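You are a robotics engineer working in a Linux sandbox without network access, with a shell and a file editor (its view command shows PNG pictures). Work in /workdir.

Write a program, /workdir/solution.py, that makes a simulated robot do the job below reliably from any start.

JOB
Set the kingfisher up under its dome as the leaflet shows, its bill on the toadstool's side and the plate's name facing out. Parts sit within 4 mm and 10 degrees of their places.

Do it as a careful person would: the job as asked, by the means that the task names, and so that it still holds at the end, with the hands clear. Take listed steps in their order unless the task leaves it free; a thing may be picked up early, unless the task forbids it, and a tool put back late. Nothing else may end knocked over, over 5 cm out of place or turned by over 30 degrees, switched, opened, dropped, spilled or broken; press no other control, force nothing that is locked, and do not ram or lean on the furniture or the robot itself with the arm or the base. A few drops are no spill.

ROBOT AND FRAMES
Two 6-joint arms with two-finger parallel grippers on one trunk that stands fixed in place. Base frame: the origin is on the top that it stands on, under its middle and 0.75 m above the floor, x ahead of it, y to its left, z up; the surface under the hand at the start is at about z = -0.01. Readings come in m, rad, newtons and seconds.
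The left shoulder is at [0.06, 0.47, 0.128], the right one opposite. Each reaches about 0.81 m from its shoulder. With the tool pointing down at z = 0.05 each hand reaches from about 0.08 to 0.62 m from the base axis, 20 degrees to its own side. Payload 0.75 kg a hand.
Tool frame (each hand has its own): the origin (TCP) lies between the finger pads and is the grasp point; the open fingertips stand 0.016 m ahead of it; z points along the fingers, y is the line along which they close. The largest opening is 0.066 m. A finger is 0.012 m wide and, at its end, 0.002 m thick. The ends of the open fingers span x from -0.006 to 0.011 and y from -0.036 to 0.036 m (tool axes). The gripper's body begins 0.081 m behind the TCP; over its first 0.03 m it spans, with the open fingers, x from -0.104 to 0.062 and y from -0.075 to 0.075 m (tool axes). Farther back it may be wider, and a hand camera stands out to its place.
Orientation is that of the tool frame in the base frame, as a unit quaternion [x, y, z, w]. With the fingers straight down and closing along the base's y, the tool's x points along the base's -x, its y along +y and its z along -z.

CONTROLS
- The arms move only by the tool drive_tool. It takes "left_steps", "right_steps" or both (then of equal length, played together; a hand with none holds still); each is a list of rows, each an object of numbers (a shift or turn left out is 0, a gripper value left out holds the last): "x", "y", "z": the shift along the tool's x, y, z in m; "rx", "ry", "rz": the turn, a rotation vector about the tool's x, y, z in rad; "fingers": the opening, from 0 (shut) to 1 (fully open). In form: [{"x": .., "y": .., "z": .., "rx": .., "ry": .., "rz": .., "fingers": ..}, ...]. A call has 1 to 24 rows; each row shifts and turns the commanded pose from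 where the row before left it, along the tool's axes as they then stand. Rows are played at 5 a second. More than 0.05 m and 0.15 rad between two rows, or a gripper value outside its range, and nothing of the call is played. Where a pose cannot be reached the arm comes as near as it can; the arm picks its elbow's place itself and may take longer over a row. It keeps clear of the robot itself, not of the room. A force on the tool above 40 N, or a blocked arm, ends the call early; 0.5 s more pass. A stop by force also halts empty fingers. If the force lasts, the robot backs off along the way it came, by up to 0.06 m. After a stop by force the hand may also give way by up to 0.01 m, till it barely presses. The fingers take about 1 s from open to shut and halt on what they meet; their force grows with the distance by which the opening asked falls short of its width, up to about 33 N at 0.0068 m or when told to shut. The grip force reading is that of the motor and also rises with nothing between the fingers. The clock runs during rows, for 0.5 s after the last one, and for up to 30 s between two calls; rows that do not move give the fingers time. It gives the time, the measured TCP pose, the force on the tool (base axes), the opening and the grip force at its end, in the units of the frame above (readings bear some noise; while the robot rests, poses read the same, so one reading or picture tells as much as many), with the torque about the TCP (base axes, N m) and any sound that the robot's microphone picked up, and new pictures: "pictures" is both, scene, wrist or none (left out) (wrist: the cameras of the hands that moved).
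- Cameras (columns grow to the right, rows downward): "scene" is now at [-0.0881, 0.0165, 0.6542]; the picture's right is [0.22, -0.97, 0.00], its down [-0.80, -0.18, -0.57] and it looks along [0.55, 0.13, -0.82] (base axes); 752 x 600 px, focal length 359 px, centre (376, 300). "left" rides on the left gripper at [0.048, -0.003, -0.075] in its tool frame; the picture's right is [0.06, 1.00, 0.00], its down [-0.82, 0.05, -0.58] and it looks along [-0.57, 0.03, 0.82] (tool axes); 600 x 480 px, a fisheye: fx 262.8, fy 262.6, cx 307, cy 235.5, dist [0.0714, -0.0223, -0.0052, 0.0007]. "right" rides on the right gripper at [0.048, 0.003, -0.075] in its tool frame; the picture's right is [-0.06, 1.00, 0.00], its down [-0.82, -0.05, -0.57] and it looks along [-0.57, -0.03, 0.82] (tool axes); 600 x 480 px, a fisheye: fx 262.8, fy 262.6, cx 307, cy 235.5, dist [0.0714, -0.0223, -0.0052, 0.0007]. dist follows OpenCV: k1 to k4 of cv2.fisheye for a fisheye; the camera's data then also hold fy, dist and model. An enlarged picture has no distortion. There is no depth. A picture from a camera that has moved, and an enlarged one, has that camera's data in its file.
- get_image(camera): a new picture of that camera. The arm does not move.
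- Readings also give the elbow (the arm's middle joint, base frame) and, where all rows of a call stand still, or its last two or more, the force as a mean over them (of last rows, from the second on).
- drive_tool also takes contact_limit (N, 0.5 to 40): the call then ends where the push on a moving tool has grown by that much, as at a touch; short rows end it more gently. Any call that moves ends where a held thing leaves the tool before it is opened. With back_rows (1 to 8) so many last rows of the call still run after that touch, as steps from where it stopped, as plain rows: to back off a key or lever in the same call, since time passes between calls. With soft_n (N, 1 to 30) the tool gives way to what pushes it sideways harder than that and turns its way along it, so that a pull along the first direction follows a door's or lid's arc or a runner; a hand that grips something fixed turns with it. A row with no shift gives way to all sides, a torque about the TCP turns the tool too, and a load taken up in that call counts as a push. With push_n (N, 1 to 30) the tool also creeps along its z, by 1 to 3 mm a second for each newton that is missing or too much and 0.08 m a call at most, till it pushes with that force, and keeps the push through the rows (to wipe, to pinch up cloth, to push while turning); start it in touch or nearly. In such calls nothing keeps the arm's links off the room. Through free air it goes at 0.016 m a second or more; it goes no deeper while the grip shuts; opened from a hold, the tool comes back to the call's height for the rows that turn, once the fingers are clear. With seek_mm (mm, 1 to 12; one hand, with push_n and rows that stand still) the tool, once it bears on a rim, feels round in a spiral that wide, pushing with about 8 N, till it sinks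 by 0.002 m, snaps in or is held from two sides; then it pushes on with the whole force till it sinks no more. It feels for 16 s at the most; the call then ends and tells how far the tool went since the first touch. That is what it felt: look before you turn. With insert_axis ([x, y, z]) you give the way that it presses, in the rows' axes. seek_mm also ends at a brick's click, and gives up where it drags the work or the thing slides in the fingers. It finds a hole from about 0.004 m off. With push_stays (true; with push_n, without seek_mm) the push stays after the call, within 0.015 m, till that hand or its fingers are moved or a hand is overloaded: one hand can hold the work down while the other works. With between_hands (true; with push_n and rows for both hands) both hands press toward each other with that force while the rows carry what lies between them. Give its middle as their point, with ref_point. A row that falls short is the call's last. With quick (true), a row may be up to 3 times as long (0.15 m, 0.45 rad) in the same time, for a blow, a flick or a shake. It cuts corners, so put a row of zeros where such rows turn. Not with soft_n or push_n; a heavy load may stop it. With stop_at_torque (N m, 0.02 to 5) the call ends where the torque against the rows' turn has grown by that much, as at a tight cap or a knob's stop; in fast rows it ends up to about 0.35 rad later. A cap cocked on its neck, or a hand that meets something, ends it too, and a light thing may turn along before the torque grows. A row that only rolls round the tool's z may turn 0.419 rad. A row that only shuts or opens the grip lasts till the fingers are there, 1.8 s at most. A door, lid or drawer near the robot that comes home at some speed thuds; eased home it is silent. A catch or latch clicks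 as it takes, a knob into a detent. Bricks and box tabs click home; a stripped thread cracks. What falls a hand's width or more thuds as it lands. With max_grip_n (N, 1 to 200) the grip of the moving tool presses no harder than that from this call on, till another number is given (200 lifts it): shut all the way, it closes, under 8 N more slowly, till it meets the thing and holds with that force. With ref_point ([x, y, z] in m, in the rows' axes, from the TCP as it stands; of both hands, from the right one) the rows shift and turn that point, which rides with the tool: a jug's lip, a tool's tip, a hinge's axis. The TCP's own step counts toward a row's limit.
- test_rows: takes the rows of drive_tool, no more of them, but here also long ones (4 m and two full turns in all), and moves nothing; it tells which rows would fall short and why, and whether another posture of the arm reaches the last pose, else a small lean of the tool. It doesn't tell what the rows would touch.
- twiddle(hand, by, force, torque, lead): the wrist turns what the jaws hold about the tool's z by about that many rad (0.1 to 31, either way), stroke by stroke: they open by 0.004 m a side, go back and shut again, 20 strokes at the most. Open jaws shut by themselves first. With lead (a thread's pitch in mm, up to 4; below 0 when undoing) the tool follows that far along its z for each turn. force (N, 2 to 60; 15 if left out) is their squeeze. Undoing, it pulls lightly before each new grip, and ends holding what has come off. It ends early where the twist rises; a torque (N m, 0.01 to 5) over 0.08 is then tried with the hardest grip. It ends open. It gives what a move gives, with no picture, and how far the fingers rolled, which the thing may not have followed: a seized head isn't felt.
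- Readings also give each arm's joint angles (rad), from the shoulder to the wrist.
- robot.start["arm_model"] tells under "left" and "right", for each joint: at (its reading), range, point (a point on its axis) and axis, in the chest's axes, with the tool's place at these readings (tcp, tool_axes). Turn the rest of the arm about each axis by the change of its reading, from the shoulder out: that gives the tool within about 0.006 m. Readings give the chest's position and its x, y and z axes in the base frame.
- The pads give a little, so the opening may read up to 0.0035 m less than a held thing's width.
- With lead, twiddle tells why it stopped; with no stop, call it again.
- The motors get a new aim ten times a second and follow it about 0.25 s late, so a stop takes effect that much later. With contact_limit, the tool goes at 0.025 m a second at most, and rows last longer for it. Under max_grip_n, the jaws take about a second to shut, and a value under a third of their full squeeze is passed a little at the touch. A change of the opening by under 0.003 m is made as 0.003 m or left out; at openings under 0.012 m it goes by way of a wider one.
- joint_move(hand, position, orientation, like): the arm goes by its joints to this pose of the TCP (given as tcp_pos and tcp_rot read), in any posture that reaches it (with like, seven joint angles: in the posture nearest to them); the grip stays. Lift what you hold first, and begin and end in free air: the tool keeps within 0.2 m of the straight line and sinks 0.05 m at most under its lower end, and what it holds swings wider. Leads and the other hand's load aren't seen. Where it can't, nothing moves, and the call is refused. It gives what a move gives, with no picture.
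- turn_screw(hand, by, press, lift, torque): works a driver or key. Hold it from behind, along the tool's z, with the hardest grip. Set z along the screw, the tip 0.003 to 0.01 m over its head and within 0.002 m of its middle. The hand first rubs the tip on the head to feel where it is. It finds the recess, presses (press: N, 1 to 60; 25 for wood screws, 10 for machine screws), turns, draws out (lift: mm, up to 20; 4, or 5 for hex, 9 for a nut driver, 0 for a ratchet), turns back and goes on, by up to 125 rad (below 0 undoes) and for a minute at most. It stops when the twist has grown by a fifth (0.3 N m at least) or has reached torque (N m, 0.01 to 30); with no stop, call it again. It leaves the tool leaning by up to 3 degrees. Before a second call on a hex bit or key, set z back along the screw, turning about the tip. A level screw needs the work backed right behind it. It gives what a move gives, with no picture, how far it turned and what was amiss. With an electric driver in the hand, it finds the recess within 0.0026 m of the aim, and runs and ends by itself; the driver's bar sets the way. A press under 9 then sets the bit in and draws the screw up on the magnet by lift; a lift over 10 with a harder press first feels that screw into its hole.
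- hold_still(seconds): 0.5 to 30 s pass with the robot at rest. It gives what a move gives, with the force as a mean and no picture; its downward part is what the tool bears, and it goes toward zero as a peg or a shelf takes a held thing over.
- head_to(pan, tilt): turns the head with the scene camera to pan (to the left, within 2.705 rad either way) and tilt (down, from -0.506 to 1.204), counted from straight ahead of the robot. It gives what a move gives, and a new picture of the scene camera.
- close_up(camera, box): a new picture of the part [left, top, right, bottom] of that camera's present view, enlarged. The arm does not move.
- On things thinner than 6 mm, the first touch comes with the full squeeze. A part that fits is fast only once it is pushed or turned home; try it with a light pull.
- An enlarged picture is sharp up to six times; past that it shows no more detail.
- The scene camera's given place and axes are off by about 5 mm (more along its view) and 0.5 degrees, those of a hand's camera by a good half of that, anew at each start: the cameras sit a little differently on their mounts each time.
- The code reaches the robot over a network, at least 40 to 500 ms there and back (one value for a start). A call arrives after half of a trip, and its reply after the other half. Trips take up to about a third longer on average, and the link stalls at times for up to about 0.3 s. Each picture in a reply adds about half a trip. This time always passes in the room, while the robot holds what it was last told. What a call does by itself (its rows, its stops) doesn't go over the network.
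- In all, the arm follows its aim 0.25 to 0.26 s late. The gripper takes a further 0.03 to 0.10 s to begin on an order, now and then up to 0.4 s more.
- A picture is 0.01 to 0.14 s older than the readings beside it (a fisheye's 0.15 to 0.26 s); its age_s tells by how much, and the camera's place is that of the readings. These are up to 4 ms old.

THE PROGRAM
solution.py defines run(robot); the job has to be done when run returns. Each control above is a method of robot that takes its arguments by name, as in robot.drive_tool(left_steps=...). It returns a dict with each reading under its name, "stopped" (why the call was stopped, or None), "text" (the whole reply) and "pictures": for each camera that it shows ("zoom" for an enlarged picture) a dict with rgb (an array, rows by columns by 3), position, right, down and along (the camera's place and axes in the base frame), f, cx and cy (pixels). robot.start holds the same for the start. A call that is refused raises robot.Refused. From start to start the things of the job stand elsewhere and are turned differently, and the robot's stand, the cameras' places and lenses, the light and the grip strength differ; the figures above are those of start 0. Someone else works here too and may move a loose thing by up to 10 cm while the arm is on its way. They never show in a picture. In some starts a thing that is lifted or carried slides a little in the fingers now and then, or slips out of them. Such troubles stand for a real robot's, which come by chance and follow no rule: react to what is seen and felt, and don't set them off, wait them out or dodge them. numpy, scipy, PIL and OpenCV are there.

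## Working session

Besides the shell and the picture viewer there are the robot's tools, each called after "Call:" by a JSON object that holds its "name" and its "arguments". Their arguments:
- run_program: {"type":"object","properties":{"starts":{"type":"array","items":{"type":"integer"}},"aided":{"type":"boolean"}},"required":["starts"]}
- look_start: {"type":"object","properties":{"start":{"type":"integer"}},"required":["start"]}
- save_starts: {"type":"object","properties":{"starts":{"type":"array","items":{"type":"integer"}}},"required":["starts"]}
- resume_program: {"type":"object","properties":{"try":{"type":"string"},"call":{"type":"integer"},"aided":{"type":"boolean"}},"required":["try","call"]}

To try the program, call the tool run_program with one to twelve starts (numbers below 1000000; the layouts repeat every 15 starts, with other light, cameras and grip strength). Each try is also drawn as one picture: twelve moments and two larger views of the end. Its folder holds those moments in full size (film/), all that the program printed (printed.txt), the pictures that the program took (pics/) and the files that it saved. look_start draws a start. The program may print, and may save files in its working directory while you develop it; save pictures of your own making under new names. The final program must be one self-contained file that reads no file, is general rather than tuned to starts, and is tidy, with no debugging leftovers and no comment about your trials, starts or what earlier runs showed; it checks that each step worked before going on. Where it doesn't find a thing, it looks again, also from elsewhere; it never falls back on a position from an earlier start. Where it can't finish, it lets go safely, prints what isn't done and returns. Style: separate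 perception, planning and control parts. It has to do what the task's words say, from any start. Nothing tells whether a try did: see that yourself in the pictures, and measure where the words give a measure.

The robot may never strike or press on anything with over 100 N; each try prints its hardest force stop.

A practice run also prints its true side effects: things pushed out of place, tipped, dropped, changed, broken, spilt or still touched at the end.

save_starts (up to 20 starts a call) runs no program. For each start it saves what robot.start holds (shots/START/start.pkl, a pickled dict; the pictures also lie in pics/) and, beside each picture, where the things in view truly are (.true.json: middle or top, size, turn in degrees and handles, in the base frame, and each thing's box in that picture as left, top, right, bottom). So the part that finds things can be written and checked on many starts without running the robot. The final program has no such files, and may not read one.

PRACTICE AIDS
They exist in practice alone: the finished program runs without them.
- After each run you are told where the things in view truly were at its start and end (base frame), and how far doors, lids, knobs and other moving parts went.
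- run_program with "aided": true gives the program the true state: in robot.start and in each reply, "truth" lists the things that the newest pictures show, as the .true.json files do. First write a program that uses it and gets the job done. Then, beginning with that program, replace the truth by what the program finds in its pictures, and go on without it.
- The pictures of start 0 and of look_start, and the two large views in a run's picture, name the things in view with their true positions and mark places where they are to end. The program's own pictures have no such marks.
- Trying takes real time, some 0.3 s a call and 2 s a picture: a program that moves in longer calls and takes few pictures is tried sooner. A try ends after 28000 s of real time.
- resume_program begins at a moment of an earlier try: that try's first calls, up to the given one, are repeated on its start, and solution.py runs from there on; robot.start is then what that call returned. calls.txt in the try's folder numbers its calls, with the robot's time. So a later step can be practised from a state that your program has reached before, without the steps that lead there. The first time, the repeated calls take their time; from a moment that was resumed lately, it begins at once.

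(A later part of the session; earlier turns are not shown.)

View /workdir/tmp/m.png

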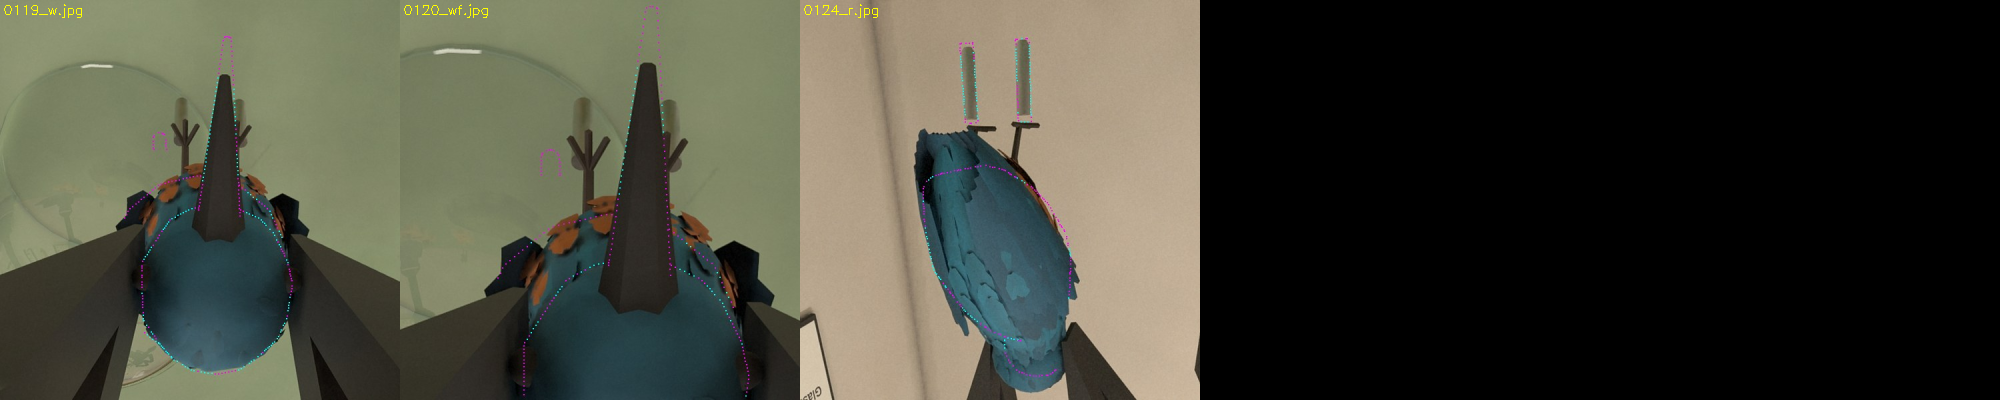

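```bash
cd /workdir && ls && wc -l src/*.py dev/*.py && cat src/10_geom.py src/20_shapes.py
```

```text
dev
pics
runs
shots
solution.py
src
start0
tmp
   81 src/10_geom.py
  121 src/20_shapes.py
  122 src/25_models.py
  225 src/30_track.py
   76 src/40_eyes.py
   47 src/50_chain.py
  104 src/60_arm.py
   16 dev/base.py
   11 dev/build.py
   28 dev/devlog.py
   11 dev/draw.py
   45 dev/exlib.py
   45 dev/exp1.py
   59 dev/exp2.py
   22 dev/kin0.py
   12 dev/mont.py
  100 dev/pm.py
 1125 total
import itertools
from dataclasses import dataclass

import cv2
import numpy as np
from scipy.ndimage import gaussian_filter1d, uniform_filter1d
from scipy.spatial import ConvexHull
from scipy.spatial.transform import Rotation

MM = 0.001
DEG = np.pi / 180
UP = np.array([0.0, 0.0, 1.0])


class Failure(Exception):
    """A step did not work."""


# ----------------------------------------------------------------------------
# Geometry: poses are 4 x 4 matrices
# ----------------------------------------------------------------------------

def pose_of(position=(0, 0, 0), turn=(0, 0, 0)):
    pose = np.eye(4)
    pose[:3, :3] = Rotation.from_rotvec(turn).as_matrix()
    pose[:3, 3] = position
    return pose


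def upright(position, yaw):
    return pose_of(position, (0, 0, yaw))


def inverse(pose):
    result = np.eye(4)
    result[:3, :3] = pose[:3, :3].T
    result[:3, 3] = -pose[:3, :3].T @ pose[:3, 3]
    return result


def apply(pose, points):
    return np.asarray(points) @ pose[:3, :3].T + pose[:3, 3]


def nudged(pose, shift=(0, 0, 0), turn=(0, 0, 0)):
    """The pose shifted, and turned about its own origin, along the base's axes."""
    result = pose_of(pose[:3, 3] + shift, turn)
    result[:3, :3] = result[:3, :3] @ pose[:3, :3]
    return result


def raised(pose, height):
    return nudged(pose, UP * height)


def difference(pose, other):
    """The shift and turn (six numbers, base axes) that take `other` to `pose`."""
    turn = Rotation.from_matrix(pose[:3, :3] @ other[:3, :3].T).as_rotvec()
    return np.r_[pose[:3, 3] - other[:3, 3], turn]


def length(vector):
    return np.linalg.norm(vector, axis=-1)


def unit(vector):
    return vector / np.maximum(length(vector), 1e-12)[..., None]


def yaw_of(pose):
    return np.arctan2(pose[1, 0] - pose[0, 1], pose[0, 0] + pose[1, 1])


def lean_of(pose):
    return np.arccos(np.clip(pose[2, 2], -1, 1))


def wrapped(angle):
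    return (angle + np.pi) % (2 * np.pi) - np.pi


# ----------------------------------------------------------------------------
# Perception: shapes, built from convex solids and measured in millimetres
# ----------------------------------------------------------------------------

class Edges:
    """Points along edges, each with its direction and the normals of its two faces."""

    def __init__(self, starts, ends, first, second, colour, creases):
        spans = ends - starts
        spacing = max(0.5 * MM, np.ptp(starts, axis=0).max() / 80)
        counts = np.ceil(length(spans) / spacing).astype(int)
        edge = np.repeat(np.arange(len(spans)), counts)
        along = np.concatenate([(np.arange(n) + 0.5) / n for n in counts])
        self.points = starts[edge] + along[:, None] * spans[edge]
        self.tangents = unit(spans)[edge]
        self.first, self.second = first[edge], second[edge]
        self.creases = creases[edge]
        self.colour = colour

    def seen_from(self, eye):
        """Points, directions, outward directions and is-outline flags of the edges that show."""
        rays = unit(eye - self.points)
        first, second = (rays * self.first).sum(1), (rays * self.second).sum(1)
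        outline = first * second < 0
        shown = outline | (self.creases & (first > 0.12) & (second > 0.12))
        outward = self.first * abs(second)[:, None] + self.second * abs(first)[:, None]
        return self.points[shown], self.tangents[shown], outward[shown], outline[shown]


class Solid:
    """The convex hull of some corners. One without a colour hides things but is not traced."""

    def __init__(self, corners, colour=None, creases=False):
        self.corners = np.asarray(corners, float) * MM
        self.colour = colour
        hull = ConvexHull(self.corners)
        self.planes = np.unique(hull.equations.round(7), axis=0)
        self.centre = (self.corners.min(0) + self.corners.max(0)) / 2
        self.radius = length(self.corners - self.centre).max()
        face, corner = np.nonzero(hull.neighbors > np.arange(len(hull.neighbors))[:, None])
        first, second = hull.equations[face, :3], hull.equations[hull.neighbors[face, corner], :3]
        starts = self.corners[hull.simplices[face, (corner + 1) % 3]]
        ends = self.corners[hull.simplices[face, (corner + 2) % 3]]
        bend = (first * second).sum(1)
        real = bend < 0.9999
        self.edges = Edges(starts[real], ends[real], first[real], second[real], colour,
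                           (bend[real] < 0.4) & creases)

    def distance(self, points):
        """A lower bound of each point's distance from the solid; negative inside."""
        return (points @ self.planes[:, :3].T + self.planes[:, 3]).max(-1)

    def stretch(self, eye, rays, margin):
        """Where unit rays from the eye enter and leave the solid; they miss if entry > exit."""
        entry, leave = np.full(len(rays), np.inf), np.full(len(rays), -np.inf)
        near = length(np.cross(rays, self.centre - eye)) < self.radius + 2 * abs(margin)
        if near.any():
            slope = rays[near] @ self.planes[:, :3].T
            slope[abs(slope) < 1e-9] = 1e-9
            reach = (margin - self.planes[:, :3] @ eye - self.planes[:, 3]) / slope
            entry[near] = np.where(slope < 0, reach, 0).max(1)
            leave[near] = np.where(slope > 0, reach, np.inf).min(1)
        return entry, leave


class Hole(Edges):
    """The dark mouth of a chamfered hole; its corners run anticlockwise."""

    def __init__(self, corners):
        self.corners = np.asarray(corners, float) * MM
        ends = np.roll(self.corners, -1, axis=0)
        inward = unit(np.cross(UP, ends - self.corners))
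        super().__init__(self.corners, ends, unit(inward + UP), -inward, "hole",
                         np.ones(len(ends), bool))

    def seen_from(self, eye):
        rays = unit(eye - self.points)
        shown = ((rays * self.first).sum(1) > 0) & (rays[:, 2] > 0.25)
        return self.points[shown], self.tangents[shown], self.second[shown], self.creases[shown]


class GlassRim(Hole):
    """A ring that shows all round, through glass."""

    def __init__(self, corners):
        super().__init__(corners)
        self.colour = "glass"

    def seen_from(self, eye):
        return self.points, self.tangents, self.second, ~self.creases


class Shape:
    """Solids and holes. Edges of other things within `margin` of its outline are not trusted."""

    def __init__(self, solids, holes=(), margin=0.0, clear=False):
        self.solids, self.holes, self.margin = solids, list(holes), margin * MM
        self.clear = clear
        self.traced = [solid.edges for solid in solids if solid.colour] + self.holes
        self.corners = np.vstack([solid.corners for solid in solids])


def ring(radius, z, sides=20, at=(0, 0), phase=0.0):
    angles = (np.arange(sides) + phase) * 2 * np.pi / sides
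    return np.c_[at[0] + radius * np.cos(angles), at[1] + radius * np.sin(angles), np.full(sides, z)]


def turned(profile, colour=None, creases=False, **ring_options):
    """A solid of revolution from (radius, height) pairs."""
    return Solid(np.vstack([ring(r, z, **ring_options) for r, z in profile]), colour, creases)


def box(xs, ys, zs, colour=None, creases=False):
    return Solid(list(itertools.product(xs, ys, zs)), colour, creases)


def oblong(half_x, half_y, z, at):
    return [(at[0] + sx * half_x, at[1] + sy * half_y, z)
            for sx, sy in ((1, 1), (-1, 1), (-1, -1), (1, -1))]
```

```bash
cd /workdir && cat src/25_models.py src/30_track.py
```

```text
# Limits of each colour's log brightness, log red/green and log blue/green.
COLOURS = {
    "table": ((4.2, 5.1), (-0.12, 0.0), (-0.40, -0.24)),
    "wood": ((3.8, 5.6), (0.22, 0.55), (-0.90, -0.42)),
    "moss": ((3.2, 5.0), (-0.2, 0.03), (-1.3, -0.45)),
    "ebony": ((2.5, 4.2), (0.02, 0.35), (-0.4, 0.0)),
    "hole": ((0.0, 3.4), (-0.2, 0.4), (-0.8, 0.1)),
    "bark": ((2.9, 4.45), (0.15, 0.5), (-0.7, -0.2)),
    "stem": ((3.0, 4.7), (-0.15, 0.15), (-1.6, -0.55)),
    "cap": ((3.0, 5.2), (0.7, 2.2), (-0.6, 0.1)),
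    "cream": ((3.7, 5.6), (0.02, 0.4), (-0.6, -0.12)),
    "brass": ((3.0, 5.4), (0.05, 0.7), (-2.0, -0.7)),
    "blue": ((2.9, 5.0), (-1.5, -0.25), (-0.2, 0.4)),
    "horn": ((2.5, 4.0), (-0.05, 0.3), (-0.4, 0.0)),
    "wire": ((3.3, 5.6), (-0.1, 0.3), (-0.5, 0.0)),
    "finger": ((0.0, 4.0), (-0.1, 0.2), (-0.5, 0.05)),
    "paper": ((4.8, 5.7), (0.03, 0.2), (-0.3, -0.08)),
    "glass": ((0.0, 9.0), (-9.0, 9.0), (-9.0, 9.0)),
}
TONE_TOLERANCE = np.array([0.2, 0.05, 0.08])
TABLE_RGB = np.array([112.0, 120.0, 85.0])

# Places on the plinth, in mm from the middle of the moss; the plate's slot is on the -y side.
MORTISE = (6, 0)
RUSH_HOLES = ((-22, 36), (26, 36))
TOADSTOOL_HOLE = (-20, -38)
SLOT = (0, -78.5)
RIM_LEVEL = -7
WIRE_Y = 6.5


def plinth_shape():
    solids = [turned([(92, -30), (92, -26.4)], "ebony", sides=48),
              turned([(89.1, -26.4), (89.1, -9.2), (87.9, RIM_LEVEL)], "ebony", sides=48),
              turned([(62, RIM_LEVEL), (62, 0)], "moss", sides=24)]
    holes = [Hole(oblong(8.35, 5.3, -1.2, MORTISE)), Hole(oblong(15.7, 2.7, RIM_LEVEL - 1.2, SLOT)),
             Hole(ring(3.3, -1.2, at=TOADSTOOL_HOLE))]
    return Shape(solids, holes + [Hole(ring(2.25, -1.2, at=at)) for at in RUSH_HOLES], margin=-0.5)


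def block_shape(half_length, half_width):
    return Shape([box((-half_length, half_length), (-half_width, half_width), (-24, 0), "wood", True)],
                 margin=-0.5)


def stump_shape():
    """Two seven-sided columns make the fourteen ridges."""
    tiers = ([({{s_r0=18}}, 0), ({{s_r1=16}}, {{s_z1=9}})], [({{s_r1=16}}, {{s_z1=9}}), ({{s_r2=15.6}}, 32)])
    solids = [turned(tier, "bark", creases=True, sides=7, phase=phase)
              for tier in tiers for phase in (0.25, 0.75)]
    solids.append(box((-{{s_tx=8}}, {{s_tx=8}}), (-{{s_ty=5}}, {{s_ty=5}}), ({{s_tz=-15}}, 0), "wood"))
    return Shape(solids, [Hole(ring({{s_hr=1.8}}, {{s_hz=31}}, at=(0, y))) for y in (-WIRE_Y, WIRE_Y)], margin=0.2)


def bulrush_shape():
    return Shape([turned([({{r_p0=1.4}}, -15), ({{r_p=2}}, {{r_pz=-14}}), ({{r_p=2}}, 0)], "stem", sides=12),
                  turned([({{r_c=4.5}}, 0), ({{r_c=4.5}}, {{r_cz=3}})], "stem"),
                  turned([({{r_s0=2}}, {{r_cz=3}}), ({{r_s1=1.8}}, {{r_z0=66}})], "stem", sides=12),
                  turned([({{r_h0=3.5}}, {{r_z0=66}}), ({{r_h=6.5}}, {{r_z1=69}}), ({{r_h=6.5}}, {{r_z2=97}}), ({{r_h3=3}}, {{r_z3=101}})], "bark"),
                  turned([({{r_t=0.8}}, {{r_z3=101}}), ({{r_t=0.8}}, {{r_z4=110}})], "stem", sides=8)], margin=0.5)


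def toadstool_shape():
    cap = [({{t_r0=9}}, {{t_z0=18}}), ({{t_r1=11.8}}, 20), ({{t_r2=12}}, 23), ({{t_r3=11.3}}, 27), ({{t_r4=8.6}}, 31), ({{t_r5=3}}, 34)]
    return Shape([turned([({{t_p0=2.2}}, -15), ({{t_p=3}}, {{t_pz=-14}}), ({{t_p=3}}, 0)], "cream"),
                  turned([({{t_s0=6.5}}, 0), ({{t_s1=5}}, {{t_sz=8}})], "cream"),
                  turned([({{t_s1=5}}, {{t_sz=8}}), ({{t_s2=4.5}}, {{t_z0=18}})], "cream"),
                  turned(cap, "cap")], margin=0.5)


def bird_shape():
    """The bill points along -x; the wires hang from the origin."""
    def oval(centre, axis, sections, colour):
        across = np.array([axis[2], 0, -axis[0]])
        return Solid([np.add(centre, np.multiply(axis, at)) + across * (shift + depth * c) + (0, width * s, 0)
                      for at, shift, depth, width in sections for c, s, _ in ring(1, 0, 14)], colour)

    body = oval((0, 0, 30), (-0.66, 0, 0.75),
                [({{b_a0=-33}}, {{b_s0=5}}, {{b_d0=3}}, {{b_w0=5}}), (-22, {{b_s1=2}}, {{b_d1=11}}, {{b_w1=11}}), (-10, {{b_s2=1}}, {{b_d2=15.5}}, {{b_w2=15}}),
                 (3, {{b_s3=0}}, {{b_d3=16}}, {{b_w3=16}}), (15, {{b_s4=0}}, {{b_d4=14}}, {{b_w4=13}}), (29, {{b_s5=-1}}, {{b_d5=9.5}}, {{b_w5=9}})], "blue")
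    head = oval(({{h_x=-20.5}}, 0, {{h_z=59.5}}), (-1, 0, 0),
                [(-11.5, 0, 3, 3), (-8, {{h_s1=0}}, {{h_d1=8}}, {{h_w1=7.5}}), (-3, {{h_s2=0}}, {{h_d2=10.5}}, {{h_w2=10}}),
                 (3, 0, {{h_d3=10.5}}, {{h_w3=10}}), (8, {{h_s4=0}}, {{h_d4=8}}, {{h_w4=7.5}}), (11.5, {{h_s5=0}}, {{h_d5=3}}, {{h_w5=3}})], "blue")
    bill = oval((-31, 0, {{l_z=58.5}}), (-1, 0, 0), [(0, 0, {{l_d=3.2}}, {{l_w=2.7}}), ({{l_l=21.5}}, {{l_s=-2.5}}, 0.4, 0.4)], "horn")
    wires = [turned([({{w_r=1.4}}, -15), ({{w_r=1.4}}, 0)], "wire", sides=12, at=(0, y)) for y in (-WIRE_Y, WIRE_Y)]
    feet = [box((-6, 3), (y - 3, y + 3), (0, 3)) for y in (-WIRE_Y, WIRE_Y)]
    return Shape([body, head, bill] + wires + feet, margin=1.0)


def plate_shape():
    return Shape([box((-{{p_x=23}}, {{p_x=23}}), (-{{p_y=2}}, {{p_y=2}}), ({{p_z0=1}}, {{p_z1=18}}), "brass", True),
                  box((-{{p_tx=15}}, {{p_tx=15}}), (-{{p_ty=2}}, {{p_ty=2}}), ({{p_tz=-9}}, {{p_z0=1}}), "brass")], margin=0.5)


def dome_shape():
    bell = [(68, 0), (68, {{d_z=105}}), ({{d_r1=66}}, 118), ({{d_r2=60}}, 131), ({{d_r3=50}}, 143), ({{d_r4=37}}, 153), (22, {{d_z5=160}}), (8, {{d_z6=163}})]
    knob = [({{k_r0=9}}, {{k_z0=174}}), ({{k_r1=13.7}}, {{k_z1=177}}), ({{k_r2=13.7}}, {{k_z2=186}}), ({{k_r3=10}}, {{k_z3=189}})]
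    return Shape([turned(bell, "glass", sides=36), turned(knob, "glass"),
                  turned([({{k_n=8}}, {{d_z6=163}}), ({{k_n=8}}, {{k_z0=174}})], "glass")],
                 [GlassRim(ring({{d_ri=66}}, 0, 48))], clear=True)


def finger_shape(side):
    root = [(-18.8, 4.4, -30), (15.3, 4.4, -30), (-15.8, 19, -30), (17.6, 19, -30)]
    tip = list(itertools.product((-2.4, 7.6), (-0.15, 1.2), (16,)))
    knuckle = list(itertools.product((-27, 25), (7, 24), (-55, -80)))
    mirror = (1, side, 1)
    return Shape([Solid(np.multiply(tip + root, mirror), "finger"),
                  Solid(np.multiply(root + knuckle, mirror) + (0, 0, 0.5))], margin=1.0)


def hand_shape():
    """The rail, the wrist, the hand camera and the housing opposite it."""
    return Shape([box((-26, 26), (-76, 76), (-108, -80)), box((-32, 32), (-36, 36), (-215, -108)),
                  box((38, 66), (-15, 10), (-100, -71)), box((-118, -26), (-24, 24), (-150, -98))],
                 margin=3.0)


def link_shape(half_width, span):
    return Shape([box((-half_width, half_width), (-half_width, half_width), span)], margin=8.0)


# ----------------------------------------------------------------------------
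# Perception: fitting shapes to the edges in pictures
# ----------------------------------------------------------------------------

def tones(rgb):
    """Log brightness, log red/green and log blue/green."""
    logs = np.log(np.asarray(rgb, np.float32) + 10)
    return np.stack([logs.mean(-1), logs[..., 0] - logs[..., 1], logs[..., 2] - logs[..., 1]], -1)


def likeness(tone, limits):
    """1 for a tone within a colour's limits, falling to 0 outside them."""
    outside = np.maximum(np.maximum(limits[..., 0] - tone, tone - limits[..., 1]), 0)
    return np.exp(-0.5 * ((outside / TONE_TOLERANCE) ** 2).sum(-1))


class Body:
    """Something with a pose: a thing with a shape, or a camera without one.

    The pose of a body that rides on another is given in that one's frame.
    """

    def __init__(self, name, shape, pose, rides_on=None):
        self.name, self.shape, self.local, self.rides_on = name, shape, pose, rides_on

    @property
    def pose(self):
        return self.local if self.rides_on is None else self.rides_on.pose @ self.local

    @pose.setter
    def pose(self, pose):
        self.local = pose if self.rides_on is None else inverse(self.rides_on.pose) @ pose

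    def ride_on(self, carrier):
        pose, self.rides_on = self.pose, carrier
        self.pose = pose

    def chain(self):
        """The body and all that carries it."""
        return [self] + ([] if self.rides_on is None else self.rides_on.chain())


class View:
    """A picture without distortion, and the body of the camera that took it."""

    def __init__(self, picture, camera, gains=1.0):
        self.rgb = np.asarray(picture["rgb"], np.float32) * np.float32(gains)
        self.smooth = cv2.GaussianBlur(self.rgb, (0, 0), 0.7)
        self.f = picture["f"]
        self.centre = np.array([picture["cx"], picture["cy"]]) - 0.5
        self.size = np.array(self.rgb.shape[1::-1])
        self.camera = camera

    def project(self, points):
        local = apply(inverse(self.camera.pose), points)
        return self.centre + self.f * local[..., :2] / np.maximum(local[..., 2:], 1e-4)

    def holds(self, pixels, border=0):
        return ((pixels >= border) & (pixels <= self.size - 1 - border)).all(-1)

    def on_level(self, pixels, z):
        """The points at height z that the pixels show."""
        pixels, pose = np.asarray(pixels, float), self.camera.pose
        rays = np.concatenate([(pixels - self.centre) / self.f, np.ones_like(pixels[..., :1])], -1)
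        rays = rays @ pose[:3, :3].T
        return pose[:3, 3] + rays * (z - pose[2, 3]) / np.minimum(rays[..., 2:], -1e-3)

    def colours_at(self, pixels):
        flat = pixels.reshape(len(pixels), -1, 2).astype(np.float32)
        found = cv2.remap(self.smooth, flat, None, cv2.INTER_LINEAR, borderMode=cv2.BORDER_REPLICATE)
        return found.reshape(pixels.shape[:-1] + (3,))

    def mask(self, colour):
        return (likeness(tones(self.smooth), np.array(COLOURS[colour])) > 0.7).astype(np.uint8)


class Trace:
    """The edge points of one body that a view should show, and the picture's edges near them."""

    SPACING = 5

    def __init__(self, view, body, others):
        self.view, self.body = view, body
        pose, eye = body.pose, view.camera.pose[:3, 3]
        found = [edges.seen_from(apply(inverse(pose), eye)) for edges in body.shape.traced]
        group = np.concatenate([np.full(len(f[0]), i) for i, f in enumerate(found)])
        points, tangents, outward, outline = (np.concatenate(column) for column in zip(*found))
        pixels = view.project(apply(pose, points))
        keep = np.flatnonzero(view.holds(pixels, 5))
        cells = np.c_[pixels[keep] // self.SPACING, group[keep]] @ [1, 1e3, 1e6]
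        keep = keep[np.unique(cells, return_index=True)[1]]
        hidden, blends = self._sight(eye, apply(pose, points[keep]), group[keep], others)
        keep = keep[~hidden]
        self.points, self.pixels, self.group = points[keep], pixels[keep], group[keep]
        self.contrasts = outline[keep] & ~blends[~hidden] & (not body.shape.clear)
        along = unit(view.project(apply(pose, self.points + 1e-4 * tangents[keep])) - self.pixels)
        out = view.project(apply(pose, self.points + 1e-4 * unit(outward[keep]))) - self.pixels
        normals = np.c_[along[:, 1], -along[:, 0]]
        self.normals = normals * np.where((normals * out).sum(1) < 0, -1, 1)[:, None]

    def _sight(self, eye, points, group, others):
        """Which points are hidden, and which lie before a background of their own colour."""
        traced = self.body.shape.traced
        colours = np.array([edges.colour for edges in traced])[group]
        reach, rays = length(points - eye), unit(points - eye)
        hidden, blends = np.zeros(len(points), bool), np.zeros(len(points), bool)
        behind = np.full(len(points), np.inf)
        for body in [self.body] + [other for other in others if other is not self.body]:
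            if body.shape.clear or body is self.view.camera.rides_on:
                continue
            own, back = body is self.body, inverse(body.pose)
            local_eye, local_rays = apply(back, eye), rays @ back[:3, :3].T
            for solid in body.shape.solids:
                entry, leave = solid.stretch(local_eye, local_rays,
                                             -0.03 * MM if own else body.shape.margin)
                hit = entry < leave
                slack = np.where(own & (colours == "hole"), 8 * MM, 0.05 * MM)
                hidden |= hit & (entry < reach - slack)
                nearest = hit & (entry < behind)
                behind[nearest] = entry[nearest]
                blends[nearest] = colours[nearest] == solid.colour
        return hidden, blends

    def search(self, reach):
        """Find the likeliest edges within `reach` pixels across each point."""
        steps = np.arange(-reach - 5, reach + 6)
        along = self.normals[:, ::-1] * [1, -1]
        grid = (self.pixels[:, None, None] + steps[:, None, None] * self.normals[:, None, None]
                + np.linspace(-3, 3, 5)[:, None] * along[:, None, None])
        profile = self.view.colours_at(grid).mean(2)
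        level = uniform_filter1d(profile.mean(-1), 9, axis=1) + 20
        jump = length(np.gradient(profile, axis=1))
        limits = np.array([COLOURS[edges.colour] for edges in self.body.shape.traced])[self.group]
        own = likeness(tones(uniform_filter1d(profile, 3, axis=1)), limits[:, None])
        before, middle, after = jump[:, 4:-6], jump[:, 5:-5], jump[:, 6:-4]
        strength = (middle / level[:, 5:-5]) ** 2
        faint = 0.015 if self.body.shape.clear else 0.04
        score = strength / (strength + faint ** 2) * (0.03 + 0.97 * own[:, 2:-8])
        score *= 1 - 0.7 * self.contrasts[:, None] * own[:, 8:-2]
        score *= (middle >= before) & (middle > after) & self.view.holds(grid[:, 5:-5, 2], 2)
        best = np.argsort(-score, axis=1)[:, :5]
        fraction = 0.5 * (before - after) / np.minimum(before - 2 * middle + after, -1e-6)
        self.offsets = np.take_along_axis(steps[5:-5] + np.clip(fraction, -0.5, 0.5), best, 1)
        self.scores = np.take_along_axis(score, best, 1)

    def pulls(self, blur):
        """How far each point is drawn along its normal (pixels), and with what weight."""
        moved = self.view.project(apply(self.body.pose, self.points)) - self.pixels
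        gaps = self.offsets - (moved * self.normals).sum(1)[:, None]
        votes = self.scores ** 2 * np.exp(-0.5 * (gaps / blur) ** 2)
        total = votes.sum(1)
        return (votes * gaps).sum(1) / (total + 1e-12), total / (total + 0.08)

    def slopes(self, free):
        """How each point moves along its normal as each free body shifts and turns."""
        camera, points = self.view.camera.pose, apply(self.body.pose, self.points)
        local = apply(inverse(camera), points)
        depth = np.maximum(local[:, 2:], 1e-3)
        push = np.c_[self.normals, -(self.normals * local[:, :2] / depth).sum(1)]
        push = (push * self.view.f / depth) @ camera[:3, :3].T
        columns = []
        for body in free:
            sign = int(body in self.body.chain()) - int(body in self.view.camera.chain())
            columns.append(sign * np.c_[push, np.cross(points - body.pose[:3, 3], push)])
        return np.hstack(columns)


class Belief:
    """How far a body may be from its present pose: shift in mm and turn in degrees.

    They count along the axes of `frame` (given in the body's own) and about its origin.
    """

    def __init__(self, body, shift, turn, frame=np.eye(4)):
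        self.body, self.expected, self.frame = body, body.local.copy(), frame
        self.spread = np.r_[np.broadcast_to(shift, 3) * MM, np.broadcast_to(turn, 3) * DEG]

    def terms(self):
        """The scaled deviation from the expected pose, and its slopes."""
        error = difference(inverse(self.expected @ self.frame) @ self.body.local @ self.frame, np.eye(4))
        pose = self.body.pose
        frame = pose @ self.frame
        axes, arm = frame[:3, :3].T, frame[:3, 3] - pose[:3, 3]
        slopes = np.block([[axes, np.cross(arm, axes)], [np.zeros((3, 3)), axes]])
        return error / self.spread, slopes / self.spread[:, None]


def fit(views, traced, others, beliefs, reaches=(16, 8, 4, 3)):
    """Move the bodies of `beliefs` till the edges of `traced` lie on those in the views.

    `others` only hide things. Returns the traces of the last pass.
    """
    free = [belief.body for belief in beliefs]
    traces = []
    for reach in reaches:
        traces = [Trace(view, body, traced + others) for view in views for body in traced]
        traces = [trace for trace in traces if len(trace.points)]
        for trace in traces:
            trace.search(reach)
        for blur in np.geomspace(0.6 * reach, max(0.2 * reach, 0.8), 6 if free else 0):
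            normal, right = np.zeros((6 * len(free),) * 2), np.zeros(6 * len(free))
            for trace in traces:
                pull, weight = trace.pulls(blur)
                slopes = trace.slopes(free)
                weighted = slopes.T * weight / (0.5 + blur) ** 2
                normal += weighted @ slopes
                right += weighted @ pull
            for i, belief in enumerate(beliefs):
                error, slopes = belief.terms()
                block = slice(6 * i, 6 * i + 6)
                normal[block, block] += slopes.T @ slopes
                right[block] -= slopes.T @ error
            steps = np.linalg.solve(normal, right).reshape(-1, 6)
            for body, step in sorted(zip(free, steps), key=lambda pair: -len(pair[0].chain())):
                body.pose = nudged(body.pose, step[:3], step[3:])
    return traces


def support(traces, body, view=None, blur=1.5):
    """The share of a body's expected edge points that the pictures confirm."""
    weights = [trace.pulls(blur)[1] for trace in traces
               if trace.body is body and view in (None, trace.view)]
    return sum(w.sum() for w in weights) / (sum(len(w) for w in weights) + 8)
```

```bash
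cd /workdir && cat src/40_eyes.py src/50_chain.py src/60_arm.py
```

```text
# ----------------------------------------------------------------------------
# Perception: the cameras, and where the hand truly is
# ----------------------------------------------------------------------------

def camera_pose(picture):
    axes = np.c_[picture["right"], picture["down"], picture["along"]]
    return pose_of(picture["position"], Rotation.from_matrix(axes).as_rotvec())


def tool_pose(readings, side):
    return pose_of(readings[side + "_tcp_pos"], Rotation.from_quat(readings[side + "_tcp_rot"]).as_rotvec())


class Camera(Body):
    """One of the robot's cameras. Its colours are balanced on the table's green."""

    def __init__(self, robot, name, rides_on=None):
        self.robot, self.lens = robot, robot.start["pictures"][name]
        super().__init__(name, None, camera_pose(self.lens))
        self.ride_on(rides_on)
        self.size = np.array(self.lens["rgb"].shape[1::-1])
        rgb = cv2.blur(np.asarray(self.lens["rgb"], np.float32), (5, 5)).reshape(-1, 3)
        tone = tones(rgb)
        green = (tone[:, 0] > 3.9) & (abs(tone[:, 1] + 0.08) < 0.1) & (abs(tone[:, 2] + 0.32) < 0.13)
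        self.gains = TABLE_RGB / np.median(rgb[green], axis=0) if green.sum() > 2000 else 1.0

    def pixels(self, points):
        """Where points lie in the camera's whole picture."""
        lens, local = self.lens, apply(inverse(self.pose), points)
        angle = np.minimum(np.arctan2(length(local[:, :2]), local[:, 2]), 1.0)
        if lens.get("model") == "fisheye":
            radius = angle * np.polyval([*lens["dist"][::-1], 1], angle ** 2)
        else:
            radius = np.tan(angle)
        return unit(local[:, :2]) * lens["f"] * radius[:, None] + (lens["cx"], lens["cy"])

    def view_of(self, points, border=8):
        """A new, enlarged picture of the region round the points."""
        pixels = self.pixels(points)
        low = np.clip(pixels.min(0) - border, 0, self.size - 40)
        high = np.clip(pixels.max(0) + border, low + 40, self.size)
        reply = self.robot.close_up(camera=self.name, box=[int(v) for v in (*low, *high)])
        return View(reply["pictures"]["zoom"], self, self.gains)

    def whole_view(self):
        return View(self.robot.get_image(camera=self.name)["pictures"][self.name], self, self.gains)


class Hand(Body):
    """A gripper and its arm. Its pose is the true one: the motors' reading, corrected by sight."""

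    def __init__(self, robot, side):
        self.reading = Body("reading", None, tool_pose(robot.start, side))
        super().__init__(side, hand_shape(), np.eye(4), self.reading)
        self.chain_model = Chain(robot.start["arm_model"][side], robot.start["chest position"])
        self.camera = Camera(robot, side, self)
        self.fingers = [Body("finger", finger_shape(sign), np.eye(4), self) for sign in (1, -1)]
        self.links = [Body("upper arm", link_shape(25, (0, 330)), np.eye(4)),
                      Body("forearm", link_shape(32, (-30, 325)), np.eye(4))]
        self.joints = np.zeros(6)
        self.opening = 0.0
        self.note(robot.start)

    def note(self, readings):
        self.reading.pose = tool_pose(readings, self.name)
        self.joints = self.chain_model.joints(self.reading.pose, self.joints)
        self.opening = readings[self.name + "_opening"]
        for finger, sign in zip(self.fingers, (1, -1)):
            finger.local = pose_of((0, sign * self.opening / 2, 0))
        for link, pose in zip(self.links, self.chain_model.links(self.joints)):
            link.pose = pose

    def bodies(self):
        return [self] + self.fingers + self.links


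# ----------------------------------------------------------------------------
# Planning: the arm's kinematics
# ----------------------------------------------------------------------------

class Chain:
    """A six-joint arm: waist, shoulder (from upright), elbow, roll, pitch and spin."""

    def __init__(self, model, chest):
        points = np.array(model["point"]) + chest
        self.shoulder = points[1]
        upper, fore = points[3] - points[1], points[5] - points[3]
        self.upper, self.fore = length(upper), length(fore)
        self.hand = length(np.array(model["tcp"]) + chest - points[5])
        crank = model["at"][3] - np.arccos(unit(upper) @ unit(fore))
        self.limits = np.delete(model["range"], 2, 0) + np.c_[[0, crank, -crank, 0, 0, 0]]

    def links(self, joints):
        """The poses of the upper arm, the forearm and the tool, each with z along the link."""
        upper = upright(self.shoulder, joints[0]) @ pose_of(turn=(0, joints[1], 0))
        fore = upper @ pose_of(UP * self.upper, (0, joints[2], 0))
        wrist = fore @ pose_of(UP * self.fore, Rotation.from_euler("ZYZ", joints[3:]).as_rotvec())
        return upper, fore, wrist @ pose_of(UP * self.hand)

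    def tool(self, joints):
        return self.links(joints)[2]

    def joints(self, tool, near=np.zeros(6)):
        """The elbow-up posture for a pose; out of reach the arm is stretched toward it."""
        x, y, z = tool[:3, 3] - self.hand * tool[:3, 2] - self.shoulder
        cosine = (x * x + y * y + z * z - self.upper ** 2 - self.fore ** 2) / (2 * self.upper * self.fore)
        elbow = np.arccos(np.clip(cosine, -1, 1))
        shoulder = np.arctan2(np.hypot(x, y), z) - np.arctan2(self.fore * np.sin(elbow),
                                                              self.upper + self.fore * np.cos(elbow))
        waist = np.arctan2(y, x)
        wrist = Rotation.from_euler("ZY", [waist, shoulder + elbow]).as_matrix().T @ tool[:3, :3]
        postures = [np.array([waist, shoulder, elbow,
                              np.arctan2(side * wrist[1, 2], side * wrist[0, 2]),
                              side * np.arccos(np.clip(wrist[2, 2], -1, 1)),
                              np.arctan2(side * wrist[2, 1], -side * wrist[2, 0])]) for side in (1, -1)]
        return min(postures, key=lambda posture: abs(posture[3] - near[3]))

    def ease(self, joints):
        """How far (rad) a posture is from the joints' ends and from a stretched arm."""
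        return min((joints - self.limits[:, 0]).min(), (self.limits[:, 1] - joints).min(),
                   joints[2] - 0.3)


# ----------------------------------------------------------------------------
# Control: moving a soft arm exactly
# ----------------------------------------------------------------------------

FULL_OPENING = 0.066


class Stopped(Failure):
    """The robot ended a move early."""


class Arm:
    """Drives one hand. Each joint's command leads it by what its friction takes."""

    def __init__(self, robot, hand):
        self.robot, self.hand, self.chain = robot, hand, hand.chain_model
        self.command = hand.reading.pose.copy()

    def _play(self, poses, opening=None, rests=1, **options):
        """Send commanded poses as rows, then let the arm come to rest."""
        rows = []
        for pose in list(poses) + [poses[-1] if len(poses) else self.command] * rests:
            step = difference(inverse(self.command) @ pose, np.eye(4))
            rows.append(dict(zip(("x", "y", "z", "rx", "ry", "rz"), map(float, step))))
            self.command = pose
        if opening is not None:
            rows[0]["fingers"] = float(np.clip(opening / FULL_OPENING, 0, 1))
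        for first in range(0, len(rows), 24):
            reply = self.robot.drive_tool(**{self.hand.name + "_steps": rows[first:first + 24]}, **options)
            self.hand.note(reply)
            self.reply = reply  # DEV
            if reply["stopped"]:
                self.command = self.chain.tool(self.hand.joints + self._friction(self.hand.joints)[0])
                raise Stopped(reply["stopped"])

    def _friction(self, joints):
        """The middle and the half width (rad) of the band in which a command moves no joint."""
        reach = self.chain.upper * np.sin(joints[1]) + self.chain.fore * np.sin(joints[1] + joints[2])
        return (np.array([0, 6 - 66 * reach, -5, 0, -2, 0]) / 1000,
                np.array([2.8, 6 + 33 * reach, 8.5, 3.5, 5, 3]) / 1000)

    def _commands(self, postures):
        """Commanded poses that bring the arm through these postures."""
        at = self.hand.joints.copy()
        lead = self.chain.joints(self.command, at) - at - self._friction(at)[0]
        poses = []
        for posture in postures:
            middle, half = self._friction(posture)
            moves = abs(posture - at) > 0.0012
            way = np.sign(posture - at)
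            lead = np.where(moves, way * np.clip(way * lead, 0.85 * half, 1.5 * half + 0.012), lead)
            at = np.where(moves, posture, at)
            poses.append(self.chain.tool(at + middle + lead))
        return poses

    def posture_for(self, pose):
        """The joint readings at which the hand truly has this pose."""
        return self.chain.joints(pose @ inverse(self.hand.local), self.hand.joints)

    def swing(self, postures, opening=None, stride=0.03):
        """Go through postures, joint by joint, in rows of about `stride`."""
        path = [self.hand.joints]
        for posture in postures:
            start = path[-1]
            tools = [self.chain.tool(q) for q in np.linspace(start, posture, 9)]
            steps = np.array([difference(b, a) for a, b in zip(tools, tools[1:])])
            count = 8 * max(length(steps[:, :3]).max(), length(steps[:, 3:]).max() * 0.28) / stride
            path += list(np.linspace(start, posture, int(count) + 2)[1:])
        self._play([self.chain.tool(q + self._friction(q)[0]) for q in path[1:]], opening, rests=2)

    def move(self, pose, stride=0.006, opening=None):
        """Go straight to a true pose of the hand."""
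        start = self.hand.pose
        way = difference(pose, start)
        count = int(max(length(way[:3]), length(way[3:]) * 0.25) / stride) + 2
        postures = [self.posture_for(nudged(start, way[:3] * k, way[3:] * k))
                    for k in np.arange(1, count + 1) / count]
        if min(map(self.chain.ease, postures)) < -0.1:
            raise Failure("the place is out of reach")
        self._play(self._commands(postures), opening)

    def settle(self, pose, point=(0, 0, 0), within=0.5 * MM, tries=4, stride=0.006):
        """Move, and correct till a point of the tool frame is where it should be."""
        for _ in range(tries):
            self.move(pose, stride)
            miss = apply(self.hand.pose, point) - apply(pose, point)
            log("    settle", miss / MM, difference(self.hand.pose, pose)[3:] / DEG, level=2)  # DEV
            if length(miss * (1, 1, 0.5)) < within:
                break

    def reset(self, pose):
        """Go to a pose in free air by the joints, so that the command is known exactly."""
        reply = self.robot.joint_move(hand=self.hand.name, position=pose[:3, 3].tolist(),
                                      orientation=Rotation.from_matrix(pose[:3, :3]).as_quat().tolist())
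        self.command = pose
        self.hand.note(reply)

    def open(self, opening):
        self._play([], opening, rests=3)

    def grip(self, force):
        self._play([], 0.0, rests=6, max_grip_n=force)
```

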